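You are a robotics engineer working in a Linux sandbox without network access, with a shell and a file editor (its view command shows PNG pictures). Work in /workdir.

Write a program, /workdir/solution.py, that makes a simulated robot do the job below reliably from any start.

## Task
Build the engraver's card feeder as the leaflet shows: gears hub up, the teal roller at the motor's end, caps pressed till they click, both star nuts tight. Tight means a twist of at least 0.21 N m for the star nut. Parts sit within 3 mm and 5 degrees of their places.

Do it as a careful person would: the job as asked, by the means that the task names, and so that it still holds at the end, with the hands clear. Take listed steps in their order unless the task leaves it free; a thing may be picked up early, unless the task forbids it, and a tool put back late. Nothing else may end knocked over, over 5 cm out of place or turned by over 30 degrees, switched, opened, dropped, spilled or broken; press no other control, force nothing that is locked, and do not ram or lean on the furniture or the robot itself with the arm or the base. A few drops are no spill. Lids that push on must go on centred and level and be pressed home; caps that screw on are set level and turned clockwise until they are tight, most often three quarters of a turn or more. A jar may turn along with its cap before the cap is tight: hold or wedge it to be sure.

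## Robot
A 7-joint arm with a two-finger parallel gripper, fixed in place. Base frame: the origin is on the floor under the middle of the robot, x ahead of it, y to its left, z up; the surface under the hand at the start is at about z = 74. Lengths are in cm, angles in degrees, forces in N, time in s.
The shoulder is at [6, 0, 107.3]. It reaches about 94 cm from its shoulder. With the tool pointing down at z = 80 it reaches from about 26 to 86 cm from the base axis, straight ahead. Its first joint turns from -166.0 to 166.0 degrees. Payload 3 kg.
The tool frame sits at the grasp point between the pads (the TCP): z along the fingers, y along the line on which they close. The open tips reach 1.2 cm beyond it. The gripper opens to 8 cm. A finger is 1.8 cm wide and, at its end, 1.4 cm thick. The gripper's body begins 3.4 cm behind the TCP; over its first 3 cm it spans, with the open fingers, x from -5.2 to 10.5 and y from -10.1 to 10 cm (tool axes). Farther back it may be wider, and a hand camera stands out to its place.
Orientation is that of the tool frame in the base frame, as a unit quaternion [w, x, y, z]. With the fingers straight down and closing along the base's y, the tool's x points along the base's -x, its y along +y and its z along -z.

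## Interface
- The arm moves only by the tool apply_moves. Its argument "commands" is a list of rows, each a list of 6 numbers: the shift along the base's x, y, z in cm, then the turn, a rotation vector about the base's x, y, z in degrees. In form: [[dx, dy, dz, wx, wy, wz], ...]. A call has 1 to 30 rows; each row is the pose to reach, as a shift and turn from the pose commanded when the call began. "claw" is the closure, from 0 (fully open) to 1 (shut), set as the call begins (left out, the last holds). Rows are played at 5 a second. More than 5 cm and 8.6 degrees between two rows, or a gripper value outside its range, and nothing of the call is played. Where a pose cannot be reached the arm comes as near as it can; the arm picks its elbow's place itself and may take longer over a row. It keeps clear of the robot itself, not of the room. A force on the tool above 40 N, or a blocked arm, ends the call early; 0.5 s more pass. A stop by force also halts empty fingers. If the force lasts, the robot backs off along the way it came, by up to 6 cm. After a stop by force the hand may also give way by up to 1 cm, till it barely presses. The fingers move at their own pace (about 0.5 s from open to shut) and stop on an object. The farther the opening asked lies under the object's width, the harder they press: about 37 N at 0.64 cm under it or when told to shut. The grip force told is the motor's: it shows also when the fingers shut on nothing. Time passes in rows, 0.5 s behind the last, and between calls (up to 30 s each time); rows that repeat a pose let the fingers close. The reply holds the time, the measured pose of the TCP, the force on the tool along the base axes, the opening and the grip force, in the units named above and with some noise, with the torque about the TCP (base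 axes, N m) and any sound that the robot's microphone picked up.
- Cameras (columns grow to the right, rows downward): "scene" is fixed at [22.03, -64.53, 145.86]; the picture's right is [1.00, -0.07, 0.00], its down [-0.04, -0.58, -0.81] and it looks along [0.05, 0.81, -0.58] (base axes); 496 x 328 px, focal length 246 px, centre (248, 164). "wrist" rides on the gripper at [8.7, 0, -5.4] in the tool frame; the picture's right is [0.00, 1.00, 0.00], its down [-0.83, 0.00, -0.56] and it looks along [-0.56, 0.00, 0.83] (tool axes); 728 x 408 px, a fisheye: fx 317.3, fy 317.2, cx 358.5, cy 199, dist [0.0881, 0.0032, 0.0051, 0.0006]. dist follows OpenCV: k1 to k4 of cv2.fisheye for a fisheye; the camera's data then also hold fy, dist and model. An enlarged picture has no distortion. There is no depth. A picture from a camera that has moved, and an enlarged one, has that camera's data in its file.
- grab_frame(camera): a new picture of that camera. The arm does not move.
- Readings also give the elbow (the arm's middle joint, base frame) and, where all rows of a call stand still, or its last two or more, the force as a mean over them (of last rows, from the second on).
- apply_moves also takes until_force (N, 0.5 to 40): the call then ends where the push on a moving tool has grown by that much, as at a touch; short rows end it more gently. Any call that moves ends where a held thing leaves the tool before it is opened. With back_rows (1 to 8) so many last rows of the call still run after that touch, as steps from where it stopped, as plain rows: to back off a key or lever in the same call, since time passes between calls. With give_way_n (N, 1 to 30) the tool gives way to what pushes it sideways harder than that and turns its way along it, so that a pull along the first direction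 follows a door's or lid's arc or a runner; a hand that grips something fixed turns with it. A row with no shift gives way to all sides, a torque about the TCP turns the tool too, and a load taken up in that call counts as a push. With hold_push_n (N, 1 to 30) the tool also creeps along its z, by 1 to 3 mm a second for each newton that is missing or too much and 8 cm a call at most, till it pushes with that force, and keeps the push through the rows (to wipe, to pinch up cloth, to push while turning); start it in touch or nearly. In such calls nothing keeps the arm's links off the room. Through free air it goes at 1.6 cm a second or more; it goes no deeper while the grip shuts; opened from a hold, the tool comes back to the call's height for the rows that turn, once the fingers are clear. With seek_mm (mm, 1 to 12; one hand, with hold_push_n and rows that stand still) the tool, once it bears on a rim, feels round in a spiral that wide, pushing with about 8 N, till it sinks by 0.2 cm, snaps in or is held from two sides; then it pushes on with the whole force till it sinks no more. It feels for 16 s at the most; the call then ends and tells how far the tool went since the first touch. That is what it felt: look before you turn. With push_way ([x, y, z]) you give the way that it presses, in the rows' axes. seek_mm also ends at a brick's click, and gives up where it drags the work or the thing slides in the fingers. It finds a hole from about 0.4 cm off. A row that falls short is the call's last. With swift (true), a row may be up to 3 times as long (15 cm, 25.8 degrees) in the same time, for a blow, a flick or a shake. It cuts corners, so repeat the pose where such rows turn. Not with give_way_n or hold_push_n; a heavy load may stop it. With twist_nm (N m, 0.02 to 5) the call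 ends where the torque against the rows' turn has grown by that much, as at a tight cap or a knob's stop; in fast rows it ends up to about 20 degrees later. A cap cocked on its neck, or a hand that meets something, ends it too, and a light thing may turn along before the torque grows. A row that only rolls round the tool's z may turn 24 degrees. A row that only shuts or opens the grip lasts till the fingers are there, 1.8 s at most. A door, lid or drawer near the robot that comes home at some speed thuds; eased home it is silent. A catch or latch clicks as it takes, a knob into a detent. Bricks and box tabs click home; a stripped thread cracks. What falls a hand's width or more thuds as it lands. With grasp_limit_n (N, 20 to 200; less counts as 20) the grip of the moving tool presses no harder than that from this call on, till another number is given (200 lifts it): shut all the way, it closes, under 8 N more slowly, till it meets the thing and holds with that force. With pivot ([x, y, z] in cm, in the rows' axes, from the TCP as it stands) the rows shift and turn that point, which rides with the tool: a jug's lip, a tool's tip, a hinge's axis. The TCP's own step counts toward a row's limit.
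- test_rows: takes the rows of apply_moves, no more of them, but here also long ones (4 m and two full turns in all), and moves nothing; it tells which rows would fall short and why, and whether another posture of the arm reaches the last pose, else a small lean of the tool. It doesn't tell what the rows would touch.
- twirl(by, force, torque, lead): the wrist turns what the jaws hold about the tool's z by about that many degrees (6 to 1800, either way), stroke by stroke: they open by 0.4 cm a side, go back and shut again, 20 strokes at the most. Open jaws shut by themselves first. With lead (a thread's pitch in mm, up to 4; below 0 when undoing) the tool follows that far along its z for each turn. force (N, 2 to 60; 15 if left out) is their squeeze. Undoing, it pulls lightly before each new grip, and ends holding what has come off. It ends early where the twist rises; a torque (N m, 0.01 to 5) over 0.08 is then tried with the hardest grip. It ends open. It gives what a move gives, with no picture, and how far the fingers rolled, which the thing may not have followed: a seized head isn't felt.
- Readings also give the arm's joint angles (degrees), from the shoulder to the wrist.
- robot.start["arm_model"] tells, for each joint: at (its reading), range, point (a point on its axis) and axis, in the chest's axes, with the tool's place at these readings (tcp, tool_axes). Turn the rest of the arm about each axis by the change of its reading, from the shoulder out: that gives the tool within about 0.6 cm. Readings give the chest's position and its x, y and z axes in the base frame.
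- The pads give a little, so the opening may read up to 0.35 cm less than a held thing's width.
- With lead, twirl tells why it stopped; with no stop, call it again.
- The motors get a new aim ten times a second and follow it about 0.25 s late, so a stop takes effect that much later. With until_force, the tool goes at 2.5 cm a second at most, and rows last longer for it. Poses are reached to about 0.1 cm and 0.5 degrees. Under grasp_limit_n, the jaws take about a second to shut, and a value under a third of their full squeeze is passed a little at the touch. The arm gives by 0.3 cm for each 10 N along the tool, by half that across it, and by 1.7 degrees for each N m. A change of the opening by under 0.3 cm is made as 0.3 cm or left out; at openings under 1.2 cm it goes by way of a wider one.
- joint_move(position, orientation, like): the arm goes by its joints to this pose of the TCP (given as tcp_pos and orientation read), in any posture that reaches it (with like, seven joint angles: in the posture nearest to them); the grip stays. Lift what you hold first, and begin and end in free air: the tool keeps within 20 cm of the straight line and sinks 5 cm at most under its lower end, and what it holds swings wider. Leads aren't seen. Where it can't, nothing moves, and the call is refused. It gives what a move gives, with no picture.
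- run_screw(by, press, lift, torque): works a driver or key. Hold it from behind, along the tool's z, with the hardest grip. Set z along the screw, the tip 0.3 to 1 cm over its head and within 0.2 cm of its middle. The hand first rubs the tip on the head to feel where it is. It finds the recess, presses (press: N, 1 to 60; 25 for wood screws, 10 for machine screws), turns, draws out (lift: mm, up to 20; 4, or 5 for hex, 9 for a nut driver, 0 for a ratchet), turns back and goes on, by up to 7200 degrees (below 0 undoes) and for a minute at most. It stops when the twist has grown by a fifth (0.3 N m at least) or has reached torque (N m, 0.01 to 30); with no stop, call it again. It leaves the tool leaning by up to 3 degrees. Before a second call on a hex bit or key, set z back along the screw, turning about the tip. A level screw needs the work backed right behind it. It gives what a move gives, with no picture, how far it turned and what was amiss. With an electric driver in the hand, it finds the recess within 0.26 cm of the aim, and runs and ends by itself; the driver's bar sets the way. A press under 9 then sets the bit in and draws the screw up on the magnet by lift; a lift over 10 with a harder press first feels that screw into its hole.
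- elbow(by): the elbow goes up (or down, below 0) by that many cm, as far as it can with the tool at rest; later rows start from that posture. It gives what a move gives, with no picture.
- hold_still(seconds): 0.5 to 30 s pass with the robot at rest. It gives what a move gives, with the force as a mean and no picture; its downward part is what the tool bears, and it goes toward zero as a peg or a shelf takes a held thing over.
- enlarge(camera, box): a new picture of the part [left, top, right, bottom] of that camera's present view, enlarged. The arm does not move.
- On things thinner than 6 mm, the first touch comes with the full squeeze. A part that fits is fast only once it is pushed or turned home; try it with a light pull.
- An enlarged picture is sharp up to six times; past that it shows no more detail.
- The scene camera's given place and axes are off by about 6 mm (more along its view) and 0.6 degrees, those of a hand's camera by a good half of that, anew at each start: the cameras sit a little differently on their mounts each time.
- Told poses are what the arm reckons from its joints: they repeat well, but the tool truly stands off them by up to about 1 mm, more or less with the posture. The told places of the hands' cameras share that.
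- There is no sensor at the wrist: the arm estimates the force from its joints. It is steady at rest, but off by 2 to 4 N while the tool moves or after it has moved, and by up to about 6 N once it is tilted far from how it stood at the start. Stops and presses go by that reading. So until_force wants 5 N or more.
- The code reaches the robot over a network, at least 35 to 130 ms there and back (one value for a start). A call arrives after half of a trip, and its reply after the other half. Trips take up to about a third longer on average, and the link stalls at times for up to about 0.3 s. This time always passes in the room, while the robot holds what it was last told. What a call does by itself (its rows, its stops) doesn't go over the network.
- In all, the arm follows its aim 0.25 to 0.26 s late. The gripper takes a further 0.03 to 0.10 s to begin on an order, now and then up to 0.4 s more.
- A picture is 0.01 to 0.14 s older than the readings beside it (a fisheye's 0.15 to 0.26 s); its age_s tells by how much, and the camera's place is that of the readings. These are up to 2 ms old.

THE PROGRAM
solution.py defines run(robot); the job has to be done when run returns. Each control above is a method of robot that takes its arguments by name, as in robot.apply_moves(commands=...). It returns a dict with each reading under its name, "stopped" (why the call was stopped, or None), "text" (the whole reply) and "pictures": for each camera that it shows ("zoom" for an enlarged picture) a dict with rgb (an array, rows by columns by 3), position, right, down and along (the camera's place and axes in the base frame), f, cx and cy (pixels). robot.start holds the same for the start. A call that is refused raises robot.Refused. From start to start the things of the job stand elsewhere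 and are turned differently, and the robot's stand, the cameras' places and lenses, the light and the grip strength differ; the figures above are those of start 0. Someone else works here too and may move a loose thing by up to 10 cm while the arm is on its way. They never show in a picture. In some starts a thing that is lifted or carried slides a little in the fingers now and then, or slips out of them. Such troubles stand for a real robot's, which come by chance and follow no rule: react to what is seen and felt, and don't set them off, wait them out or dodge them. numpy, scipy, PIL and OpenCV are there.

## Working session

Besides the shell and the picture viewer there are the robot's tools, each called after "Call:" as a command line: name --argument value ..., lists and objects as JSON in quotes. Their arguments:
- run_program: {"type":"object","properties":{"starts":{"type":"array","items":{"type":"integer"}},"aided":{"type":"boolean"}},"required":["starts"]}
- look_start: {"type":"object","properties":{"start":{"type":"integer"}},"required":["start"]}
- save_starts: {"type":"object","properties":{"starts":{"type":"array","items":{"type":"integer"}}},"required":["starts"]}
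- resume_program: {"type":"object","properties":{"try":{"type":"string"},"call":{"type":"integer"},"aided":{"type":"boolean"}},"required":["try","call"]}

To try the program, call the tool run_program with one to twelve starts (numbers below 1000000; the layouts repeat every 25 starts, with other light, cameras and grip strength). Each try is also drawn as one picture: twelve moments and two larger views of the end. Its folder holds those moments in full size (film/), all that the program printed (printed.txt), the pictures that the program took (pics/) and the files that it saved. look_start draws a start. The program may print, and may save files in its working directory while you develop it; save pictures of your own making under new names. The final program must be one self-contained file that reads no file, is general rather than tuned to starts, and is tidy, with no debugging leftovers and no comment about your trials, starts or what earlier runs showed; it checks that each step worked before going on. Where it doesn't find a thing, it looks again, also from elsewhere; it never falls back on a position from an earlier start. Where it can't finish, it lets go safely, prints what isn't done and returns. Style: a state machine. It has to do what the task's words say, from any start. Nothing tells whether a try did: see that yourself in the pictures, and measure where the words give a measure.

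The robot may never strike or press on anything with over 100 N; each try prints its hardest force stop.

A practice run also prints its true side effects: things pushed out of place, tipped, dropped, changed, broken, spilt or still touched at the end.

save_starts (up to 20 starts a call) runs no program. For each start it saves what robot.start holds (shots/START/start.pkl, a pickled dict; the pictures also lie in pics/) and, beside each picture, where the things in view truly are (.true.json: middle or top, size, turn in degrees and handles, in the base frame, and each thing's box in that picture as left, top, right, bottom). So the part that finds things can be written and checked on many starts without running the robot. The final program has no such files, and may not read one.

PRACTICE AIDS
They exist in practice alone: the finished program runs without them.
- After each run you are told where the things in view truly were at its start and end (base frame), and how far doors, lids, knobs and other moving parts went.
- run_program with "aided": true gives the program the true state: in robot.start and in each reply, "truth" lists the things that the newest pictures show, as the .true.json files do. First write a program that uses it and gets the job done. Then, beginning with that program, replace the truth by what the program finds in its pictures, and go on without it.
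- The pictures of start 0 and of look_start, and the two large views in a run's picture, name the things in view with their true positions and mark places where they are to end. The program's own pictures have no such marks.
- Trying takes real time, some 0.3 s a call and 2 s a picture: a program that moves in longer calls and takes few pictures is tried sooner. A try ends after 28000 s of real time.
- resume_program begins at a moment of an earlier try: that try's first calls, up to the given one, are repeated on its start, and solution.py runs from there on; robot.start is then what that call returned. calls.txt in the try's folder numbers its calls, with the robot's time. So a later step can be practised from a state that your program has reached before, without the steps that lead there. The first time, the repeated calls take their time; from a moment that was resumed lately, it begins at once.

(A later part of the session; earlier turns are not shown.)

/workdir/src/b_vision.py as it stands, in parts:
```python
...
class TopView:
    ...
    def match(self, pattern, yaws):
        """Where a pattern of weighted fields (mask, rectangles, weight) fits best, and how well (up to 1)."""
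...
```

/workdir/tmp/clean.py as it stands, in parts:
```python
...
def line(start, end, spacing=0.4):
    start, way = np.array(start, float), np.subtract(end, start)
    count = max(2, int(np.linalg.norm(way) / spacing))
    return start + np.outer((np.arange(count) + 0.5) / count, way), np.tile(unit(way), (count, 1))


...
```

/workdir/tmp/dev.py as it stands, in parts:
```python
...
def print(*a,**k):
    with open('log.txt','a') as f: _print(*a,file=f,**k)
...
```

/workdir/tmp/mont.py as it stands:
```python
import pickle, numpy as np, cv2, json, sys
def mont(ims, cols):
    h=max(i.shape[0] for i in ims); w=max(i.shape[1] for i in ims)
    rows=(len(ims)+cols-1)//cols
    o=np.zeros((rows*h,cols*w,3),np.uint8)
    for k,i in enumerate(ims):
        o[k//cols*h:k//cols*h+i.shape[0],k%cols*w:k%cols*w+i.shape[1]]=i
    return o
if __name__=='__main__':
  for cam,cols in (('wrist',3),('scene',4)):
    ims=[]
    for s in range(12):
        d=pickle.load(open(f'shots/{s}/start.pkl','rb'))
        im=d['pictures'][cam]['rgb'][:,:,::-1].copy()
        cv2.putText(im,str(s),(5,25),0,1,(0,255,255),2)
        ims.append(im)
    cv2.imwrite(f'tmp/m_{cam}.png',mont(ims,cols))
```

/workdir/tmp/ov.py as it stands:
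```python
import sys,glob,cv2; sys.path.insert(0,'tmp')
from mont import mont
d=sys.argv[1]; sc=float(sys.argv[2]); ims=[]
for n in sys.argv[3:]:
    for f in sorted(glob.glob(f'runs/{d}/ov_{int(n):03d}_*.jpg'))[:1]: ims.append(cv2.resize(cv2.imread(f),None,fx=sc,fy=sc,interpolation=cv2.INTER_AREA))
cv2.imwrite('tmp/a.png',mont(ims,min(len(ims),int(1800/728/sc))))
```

```bash
cd /workdir && cat > tmp/q3.py <<'E'
import sys,re,glob,numpy as np,cv2
fs=sorted(glob.glob(f'runs/{sys.argv[1]}*/log.txt'))
im=np.full((len(fs)*110,1300,3),255,np.uint8)
for i,f in enumerate(fs):
    d=[(int(m[1]),int(m[2])) for m in (re.match(r'\s+c(\d+) .* q3 (-?\d+)',l) for l in open(f)) if m]
    cv2.line(im,(0,i*110+55),(1300,i*110+55),(200,200,200))
    cv2.polylines(im,[np.array([(c*2+60,i*110+55-q*.45) for c,q in d],np.int32)],False,(200,0,0))
    cv2.putText(im,f.split('start')[1][:-8]+f" {min(q for _,q in d)}..{max(q for _,q in d)}",(2,i*110+20),0,.5,(0,0,0))
cv2.imwrite('tmp/a.png',im)
E
python3 tmp/q3.py 027; awk '/^  c2[1-6][0-9] /' runs/027_start26/log.txt | cut -c1-130; python3 -c "
import pickle;d=pickle.load(open('shots/0/start.pkl','rb'));print(d['arm_model'])"
```

```text
  c210 t318 apply 17 {} -> [47.24, 40.67, 84.93] F[1.8, -0.6, -2.2] w2.76 g22.3 q3 -22 q7 -52  
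  c214 t321 apply 1 {} -> [47.27, 40.68, 85.05] F[1.9, -0.1, -0.5] w2.76 g21.5 q3 -23 q7 -51  
  c215 t322 apply 2 {'until_force': 12} -> [47.33, 40.71, 83.55] F[0.1, -1.8, -1.5] w2.76 g22.1 q3 -22 q7 -52  
  c216 t324 apply 6 {'until_force': 8} -> [47.29, 40.76, 82.68] F[1.6, -1.3, -0.6] w2.76 g21.9 q3 -21 q7 -52  
  c217 t326 apply 8 {'until_force': 8} -> [47.3, 40.78, 79.76] F[1.0, -0.5, -0.1] w2.76 g22.1 q3 -19 q7 -53  
  c218 t327 apply 1 {'claw': 0.56} -> [47.3, 40.78, 79.77] F[1.0, -0.6, 0.1] w3.46 g0.2 q3 -19 q7 -53  
  c219 t328 apply 2 {} -> [47.23, 40.71, 84.94] F[3.1, -0.3, -0.8] w3.46 g0.1 q3 -21 q7 -50  
  c220 t329 apply 1 {'claw': 0.0} -> [47.26, 40.72, 84.92] F[3.1, -0.1, -0.9] w8.01 g0.2 q3 -21 q7 -50  
  c223 t333 apply 8 {} -> [47.28, 40.79, 108.04] F[2.9, -1.1, -2.2] w8.01 g0.1 q3 -26 q7 -42  
  c224 t337 apply 16 {'claw': 0.0} -> [-16.73, 44.5, 117.98] F[2.2, -0.3, -0.9] w8.01 g0.1 q3 -5 q7 1  
  c228 t341 apply 6 {'claw': 0.0} -> [8.57, 49.98, 117.98] F[2.1, -0.5, 0.6] w8.01 g0.1 q3 -18 q7 3  
  c232 t344 apply 6 {'claw': 0.0} -> [33.25, 41.91, 117.98] F[2.9, -0.9, -0.5] w8.01 g0.1 q3 -32 q7 6  
  c236 t347 apply 6 {'claw': 0.0} -> [50.5, 22.67, 117.98] F[2.6, -1.8, -1.2] w8.01 g0.0 q3 -47 q7 10  
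  c240 t351 apply 6 {'claw': 0.0} -> [55.91, -2.56, 117.98] F[1.8, -0.1, 0.1] w8.01 g0.0 q3 -56 q7 16  
  c244 t354 apply 6 {'claw': 0.0} -> [47.88, -27.24, 118.06] F[1.5, -0.9, -2.7] w8.01 g0.0 q3 -63 q7 22  
  c248 t384 apply 13 {'claw': 0.0} -> [51.43, 13.38, 83.98] F[2.0, -0.7, -0.6] w8.01 g0.0 q3 -116 q7 -7  
  c251 t387 apply 2 {'claw': 0.46} -> [51.36, 13.49, 78.85] F[1.7, 1.0, 0.4] w4.3 g0.0 q3 -126 q7 -1  
  c252 t389 apply 4 {'until_force': 12} -> [51.27, 13.48, 75.9] F[2.3, -2.2, -1.1] w4.3 g0.0 q3 -131 q7 2  
  c253 t390 apply 1 {'claw': 1.0} -> [51.27, 13.48, 75.91] F[2.4, -2.1, -1.1] w2.8 g21.6 q3 -131 q7 2  
  c254 t390 apply 2 {} -> [51.29, 13.43, 78.87] F[1.1, -0.2, -0.7] w2.8 g21.8 q3 -126 q7 -1  
  c255 t394 apply 14 {} -> [42.24, 38.33, 84.98] F[0.2, -0.6, 0.7] w2.8 g21.8 q3 -111 q7 12  
  c259 t396 apply 1 {} -> [42.23, 38.31, 84.81] F[-0.1, -1.2, -2.4] w2.8 g22.2 q3 -111 q7 11  
  c260 t397 apply 1 {'until_force': 12} -> [42.23, 38.32, 83.39] F[1.7, -1.5, -1.6] w2.8 g21.8 q3 -114 q7 12  
  c261 t399 apply 6 {'until_force': 8} -> [42.16, 38.32, 82.53] F[2.6, -0.8, -1.3] w2.8 g22.4 q3 -115 q7 13  
  c262 t401 apply 8 {'until_force': 8} -> [42.18, 38.31, 79.52] F[0.8, -0.2, -0.3] w2.8 g21.7 q3 -116 q7 16  
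  c263 t402 apply 1 {'claw': 0.56} -> [42.18, 38.3, 79.52] F[0.8, -0.1, -0.1] w3.5 g0.1 q3 -116 q7 16  
  c264 t403 apply 2 {} -> [42.15, 38.25, 85.01] F[-0.4, -0.5, -0.3] w3.5 g0.1 q3 -108 q7 13  
  c265 t404 apply 1 {'claw': 0.0} -> [42.17, 38.25, 85.0] F[-0.6, -0.3, -0.3] w7.98 g0.0 q3 -108 q7 13  
  c268 t409 apply 5 {'claw': 0.0} -> [63.53, 36.51, 84.15] F[0.7, -0.2, -1.1] w7.98 g0.1 q3 -116 q7 -26  
{'at': [29.6, -18.47, 1.63, 141.46, 0.58, 57.03, 30.73], 'range': [[-164.0, 164.0], [-99.0, 99.0], [-164.0, 164.0], [6.0, 174.0], [-164.0, 164.0], [-33.0, 179.0], [-209.0, 119.0]], 'point': [[6.0, 0.0, 0.0], [6.0, 0.0, 0.0], [-2.7, -4.94, 29.97], [3.98, -0.88, 32.58], [35.46, 17.99, 18.59], [35.46, 17.99, 18.59], [43.01, 22.5, 7.89]], 'axis': [[0.0, 0.0, 1.0], [-0.4939, 0.8695, 0.0], [-0.2754, -0.1565, 0.9485], [-0.5171, 0.8559, -0.009], [0.7204, 0.4295, -0.5446], [-0.5124, 0.8587, -0.0006], [0.0, -0.0007, -1.0]], 'slides': [False, False, False, False, False, False, False], 'tcp': [43.01, 22.49, -2.11], 'tool_axes': [[-1.0, -0.0016, 0.0], [-0.0016, 1.0, -0.0007], [0.0, -0.0007, -1.0]]}
```

View /workdir/tmp/a.png

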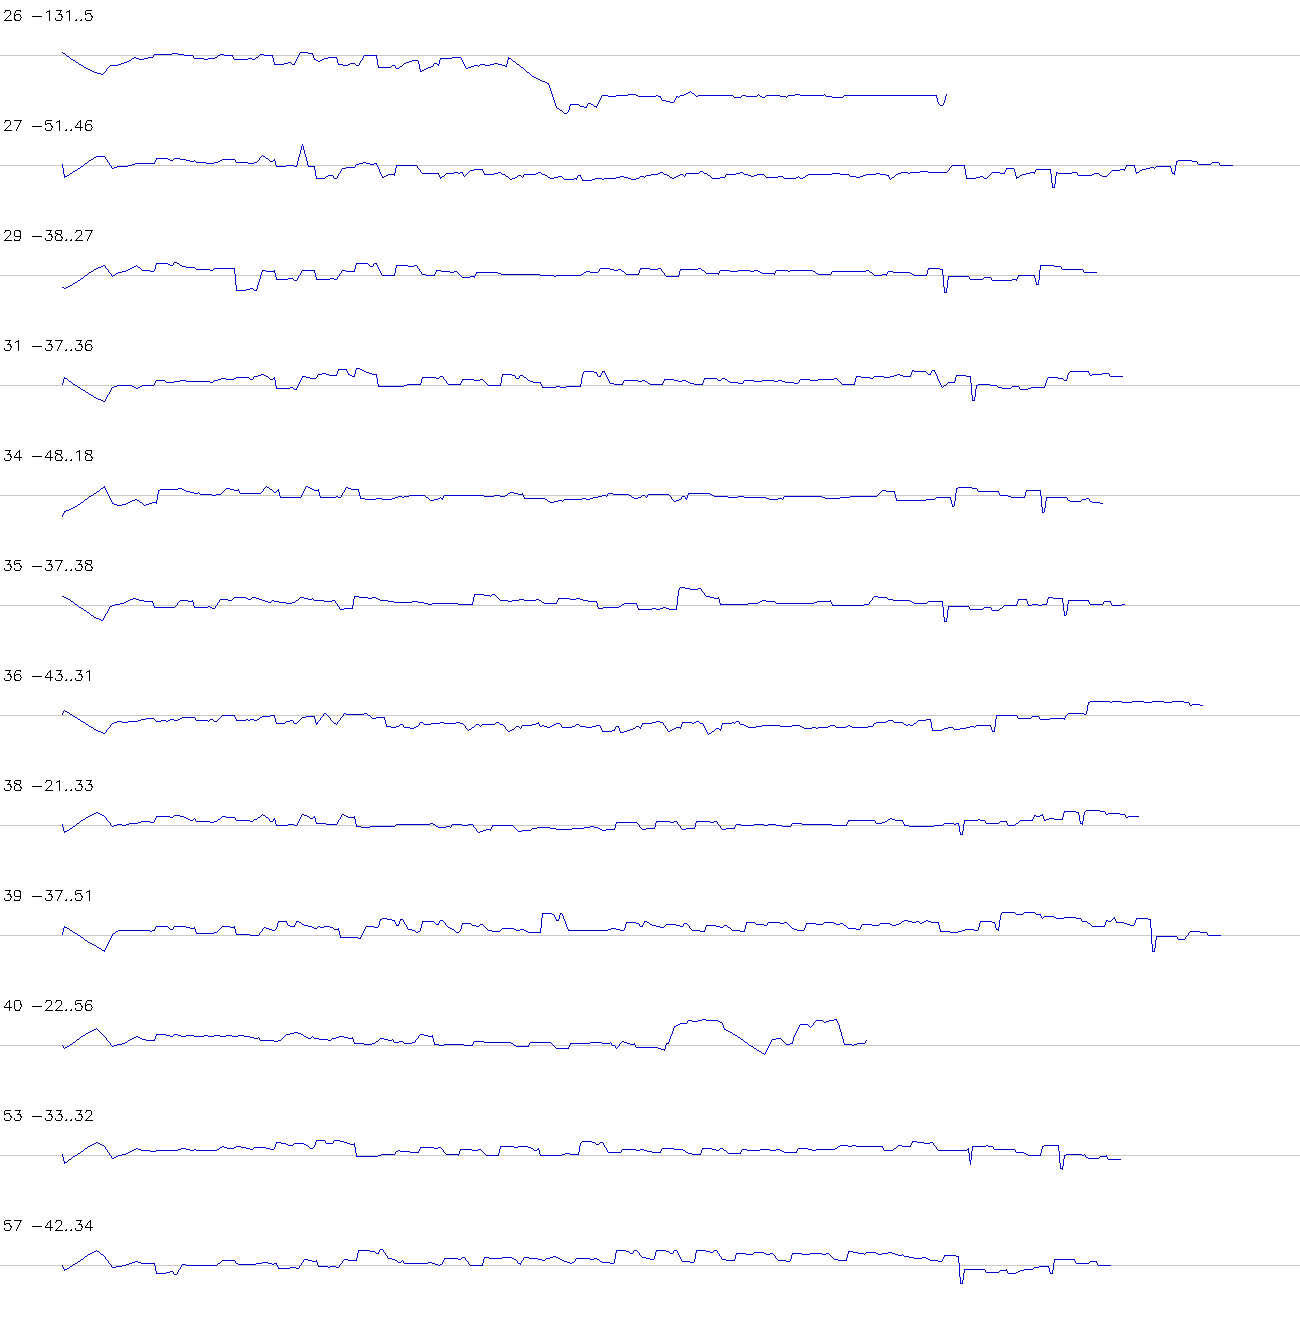

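```bash
cd /workdir && awk '/CHOOSE drive gear in the middle/{f=1} f' runs/027_start40/log.txt | cut -c1-150 | head -48; echo ......; awk '/SEARCH  c276/{f=1} f' runs/027_start40/log.txt | cut -c1-150 | grep -v "^  c29\|^  c28" | head -50; grep -B3 "SEARCH  c276" runs/027_start40/log.txt | cut -c1-250
```

```text
CHOOSE drive gear in the middle c60
LOCATE  c60
  c61 t102 apply 8 {'claw': 0.0} -> [24.32, 51.07, 83.43] F[2.2, 0.9, -0.7] w8.01 g0.0 q3 20 q7 -28  
   v22 small idler g 0.98
SEARCH  c63
  c64 t105 apply 1 {} -> [24.35, 51.06, 84.93] F[0.7, 0.9, -0.5] w8.01 g0.0 q3 21 q7 -30  
  c65 t106 apply 6 {'claw': 0.0} -> [22.17, 45.19, 98.39] F[0.5, 1.2, -0.9] w8.01 g0.0 q3 22 q7 -0  
   v23 plate deck 0.97 [36.51 64.41 75.30] yaw -51.4 lean 0.2
CHOOSE drive gear in the middle c67
LOCATE  c67
  c68 t116 apply 6 {'claw': 0.0} -> [24.35, 51.2, 83.44] F[0.2, 0.6, 1.7] w8.01 g0.1 q3 19 q7 -29  
   v24 small idler g 0.98
SEARCH  c70
  c71 t118 apply 1 {} -> [24.35, 51.12, 84.94] F[1.0, 0.8, -0.9] w8.01 g0.1 q3 20 q7 -30  
  c72 t120 apply 6 {'claw': 0.0} -> [22.2, 45.31, 98.37] F[1.9, 1.3, 1.3] w8.01 g0.1 q3 21 q7 0  
   v25 plate deck 0.97 [36.50 64.39 75.31] yaw -51.3 lean 0.2
   v25 plate bearing bar 1.00 [42.54 69.21 75.38] yaw 128.8 lean 0.1
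CHOOSE drive gear in the middle c74
LOCATE  c74
  c75 t130 apply 6 {'claw': 0.0} -> [24.38, 51.21, 83.4] F[0.0, -0.8, 0.5] w8.01 g0.1 q3 20 q7 -29  
   v26 small idler g 0.98, drive g 0.90
LOCATE  c77
  c78 t133 apply 2 {'claw': 0.0} -> [21.97, 44.7, 83.38] F[0.6, 0.9, -0.6] w8.01 g0.0 q3 22 q7 -30  
   v27 small drive g 0.88
LOCATE  c80
  c81 t136 apply 2 {'claw': 0.0} -> [24.33, 51.21, 83.42] F[0.6, 1.4, 1.9] w8.01 g0.1 q3 19 q7 -29  
   v28 small idler g 0.97, drive g 0.73
LOCATE  c83
  c84 t139 apply 2 {'claw': 0.0} -> [21.88, 44.69, 83.48] F[1.4, 3.7, 0.4] w8.01 g0.1 q3 21 q7 -30  
   v29 small drive g 0.85
LOCATE  c86
  c87 t143 apply 2 {'claw': 0.0} -> [24.28, 51.18, 83.4] F[0.1, -0.9, 0.1] w8.01 g0.0 q3 20 q7 -29  
   v30 small idler g 0.98, drive g 0.86
LOCATE  c89
  c90 t146 apply 2 {'claw': 0.0} -> [22.0, 44.71, 83.46] F[0.3, 2.4, 2.2] w8.01 g0.1 q3 22 q7 -30  
   v31 small drive g 0.83
LOCATE  c92
  c93 t149 apply 2 {'claw': 0.0} -> [24.25, 51.29, 83.37] F[0.6, -1.1, 0.0] w8.01 g0.2 q3 20 q7 -28  
   v32 small drive g 0.97, idler g 0.97, drive g 0.97
GRASP  c95
  c96 t152 apply 2 {'claw': 0.44} -> [24.31, 51.18, 78.37] F[0.4, 0.2, 1.3] w4.5 g0.1 q3 17 q7 -26  
  c97 t154 apply 4 {'until_force': 12} -> [24.25, 51.2, 75.45] F[0.4, 0.0, 2.3] w4.5 g0.1 q3 14 q7 -25  
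  c98 t155 apply 1 {'claw': 1.0} -> [24.23, 51.21, 75.46] F[0.7, 2.0, 0.4] w2.94 g26.2 q3 14 q7 -25  
  c99 t156 apply 2 {} -> [24.29, 51.18, 78.42] F[-1.4, 1.5, -0.6] w2.94 g26.1 q3 17 q7 -26  
CARRY  c99
  c100 t160 apply 15 {} -> [50.0, 39.12, 84.36] F[1.5, 2.3, 1.2] w2.94 g26.5 q3 11 q7 -33  
ALIGN  c100
   v33 fit chassis 0.90 [50.44 38.54 74.02] yaw -150.2 lean 0.0 moved [-0.07  -0.026  0.018][ 0.02 -0.03 -0.09]
......
SEARCH  c276
  c277 t399 apply 2 {} -> [59.8, 37.32, 84.95] F[0.2, 0.0, 0.7] w0.0 g20.8 q3 -2 q7 -37  
  c278 t401 apply 5 {'claw': 0.0} -> [54.6, 33.8, 98.35] F[0.5, 1.6, 0.3] w8.01 g0.0 q3 -8 q7 -2  
CHOOSE spacer sleeve at the motor's end c280
LOCATE  c280
   v69 small spacer  0.94 TIPPED 80, spacer  0.93
GRASP  c283
CARRY  c287
ALIGN  c288
   v70 fit chassis 0.93 [50.46 38.56 74.02] yaw -150.2 lean 0.1 moved [-0.018  0.005  0.023][ 0.01  0.05 -0.06]
   v71 held spacer sleeve 0.99 [57.87 43.60 83.94] yaw 55.0 lean 0.2 local [0.04  0.026 2.167] exp [0.025 0.    2.192]
THREAD  c291
RELEASE  c295
CHECK  c297
   v72 pin spacer sleeve 0.91 [57.96 43.65 77.47] yaw -150.2 lean 0.1 moved [-0.043 -0.014 -0.02 ][0.08 0.01 0.  ]
## 10 spacer sleeve c300: CHO LOC GRA CAR SEARCH@276 CHO LOC GRA CAR ALI THR REL CHE
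CHOOSE spacer sleeve at the far end c300
LOCATE  c300
  c301 t439 apply 9 {'claw': 0.0} -> [27.32, 28.12, 83.8] F[0.7, 1.7, 1.2] w7.98 g0.0 q3 -11 q7 7  {'out of reach, approached as far as the arm can': 
  c302 t440 apply 1 {} -> [27.33, 28.07, 85.81] F[-0.4, 1.3, 0.4] w7.98 g0.1 q3 -12 q7 -2  
  c303 t440 apply 1 {'claw': 0.0} -> [27.14, 27.92, 85.59] F[0.8, 0.6, -0.3] w7.98 g0.2 q3 3 q7 -3  {'out of reach, approached as far as the arm can':
  c304 t441 apply 1 {} -> [27.1, 27.98, 87.57] F[1.4, 0.9, 0.4] w7.98 g0.2 q3 4 q7 -16  
   v73 small 
SEARCH  c306
  c307 t446 apply 6 {'claw': 0.0} -> [21.67, 21.45, 98.34] F[0.4, 0.6, -1.6] w7.98 g0.1 q3 41 q7 -26  
   v74 small red rol 0.99, spacer  0.78 TIPPED 90, spacer  0.75 TIPPED 90
CHOOSE spacer sleeve at the far end c309
LOCATE  c309
  c310 t455 apply 19 {'claw': 0.0} -> [13.63, 43.13, 83.77] F[1.2, 1.3, 1.8] w7.98 g0.1 q3 47 q7 -132  
   v75 small 
SEARCH  c312
  c313 t458 apply 1 {} -> [13.63, 43.12, 84.92] F[-0.2, 0.0, -2.0] w7.98 g0.1 q3 48 q7 -132  
  c314 t462 apply 16 {'claw': 0.0} -> [12.27, 36.93, 98.32] F[-0.3, 2.1, 0.0] w7.98 g0.0 q3 54 q7 -20  
   v76 small spacer  0.77 TIPPED 90, spacer  0.76 TIPPED 91, spacer  0.74 TIPPED 90
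CHOOSE spacer sleeve at the far end c316
LOCATE  c316
  c317 t471 apply 15 {'claw': 0.0} -> [10.77, 47.65, 83.74] F[1.5, -0.4, 0.6] w7.98 g0.1 q3 52 q7 -117  
   v77 small 
SEARCH  c319
  c320 t473 apply 1 {} -> [10.8, 47.57, 84.98] F[-0.9, 0.6, -1.3] w7.98 g0.2 q3 54 q7 -118  
  c321 t477 apply 15 {'claw': 0.0} -> [9.85, 41.33, 98.31] F[0.8, 1.6, 1.6] w7.98 g0.0 q3 56 q7 -13  
   v78 small spacer  0.74 TIPPED 90
CHOOSE spacer sleeve at the far end c323
LOCATE  c323
  c324 t485 apply 15 {'claw': 0.0} -> [9.6, 50.31, 83.74] F[0.9, 0.7, 1.1] w7.98 g0.0 q3 54 q7 -109  
   v79 small 
SEARCH  c326
  c327 t487 apply 1 {} -> [9.6, 50.31, 84.98] F[2.1, 0.1, -2.7] w7.98 g0.1 q3 55 q7 -109  
  c328 t491 apply 14 {'claw': 0.0} -> [8.84, 44.05, 98.35] F[0.4, 1.5, -0.4] w7.98 g0.0 q3 55 q7 -7  
   v80 small 
  c275 t395 apply 2 {} -> [61.65, 21.71, 79.11] F[0.1, 0.5, -0.1] w1.5 g26.3 q3 5 q7 -85  
CARRY  c275
  c276 t398 apply 12 {} -> [59.79, 37.35, 81.24] F[0.2, 0.0, 0.4] w0.0 g20.8 q3 -2 q7 -37 stopped in row 8: the held thing left the tool; the commanded pose is  
SEARCH  c276
```

```bash
cd /workdir && python3 tmp/ov.py 027_start40 0.55 22 23 27 68 69 73 74 76; grep "c301 " runs/027_start40/log.txt; grep "^loose" runs/027_start40/log.txt;  awk '/SEARCH  c330/{f=1} f' runs/027_start40/log.txt | grep "small\|TIPPED" | cut -c1-200
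```

```text
  c301 t439 apply 9 {'claw': 0.0} -> [27.32, 28.12, 83.8] F[0.7, 1.7, 1.2] w7.98 g0.0 q3 -11 q7 7  {'out of reach, approached as far as the arm can': 'row 9 (row 9: joint 4 at its end (1 is at the shoulder); short by 2.9 cm and 2.0 degrees)'}
loose 20 [('red roller', [45.4, 22.0, 74.0]), ('teal roller', [55.1, 25.1, 74.0]), ('cap', [66.1, 20.0, 74.0]), ('cap', [74.9, 22.8, 74.0]), ('cap', [59.8, 25.6, 74.0]), ('red roller', [63.1, 0.2, 74.0]), ('drive roller', [50.5, 6.6, 74.0]), ('star nut', [65.5, 13.1, 74.0]), ('drive roller', [70.7, -1.4, 74.0]), ('drive roller', [43.8, 13.2, 74.0]), ('spacer sleeve', [61.7, 21.5, 74.0]), ('idler gear', [29.7, 47.7, 74.0]), ('drive gear', [24.3, 51.1, 74.0]), ('drive gear', [22.0, 44.5, 74.0]), ('spacer sleeve', [29.2, 33.7, 74.0]), ('star nut', [86.6, 14.4, 74.0]), ('drive gear', [37.1, 47.6, 74.0]), ('idler gear', [26.8, 63.7, 74.0]), ('deck', [36.5, 64.4, 75.3]), ('bearing bar', [42.5, 69.2, 75.3])]
   v81 small spacer  0.85 TIPPED 89, spacer  0.79 TIPPED 90, spacer  0.74 TIPPED 90
   v82 small spacer  0.78 TIPPED 90, spacer  0.74 TIPPED 90
   v83 small spacer  0.73 TIPPED 91
   v84 small 
   v85 small cap 1.00, cap 1.00, cap 1.00, red rol 0.99, teal ro 0.99, star nu 0.95, star nu 0.85, spacer  0.80 TIPPED 88, spacer  0.79 TIPPED 93, spacer  0.79 TIPPED 91, spacer  0.76 TIPPED 89, space
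   v86 small red rol 1.00, teal ro 0.99, spacer  0.87 TIPPED 94, spacer  0.83 TIPPED 95, cap 0.81
   v89 small red rol 0.98, spacer  0.78 TIPPED 90, spacer  0.74 TIPPED 89
   v90 small spacer  0.74 TIPPED 90, spacer  0.72 TIPPED 90
   v91 small 
   v92 small 
   v93 small 
   v94 small red rol 1.00, teal ro 1.00, cap 1.00, cap 1.00, cap 1.00, star nu 0.99, spacer  0.83 TIPPED 98
   v95 small 
   v96 small spacer  0.73 TIPPED 90
   v97 small 
   v98 small red rol 0.99, spacer  0.75 TIPPED 88
   v99 small 
   v100 small spacer  0.76 TIPPED 90
   v101 small 
   v102 small spacer  0.74 TIPPED 90, spacer  0.73 TIPPED 90
   v103 small 
   v104 small red rol 0.99, spacer  0.73 TIPPED 89, spacer  0.72 TIPPED 90
   v105 small 
   v106 small red rol 0.99, star nu 0.99
```

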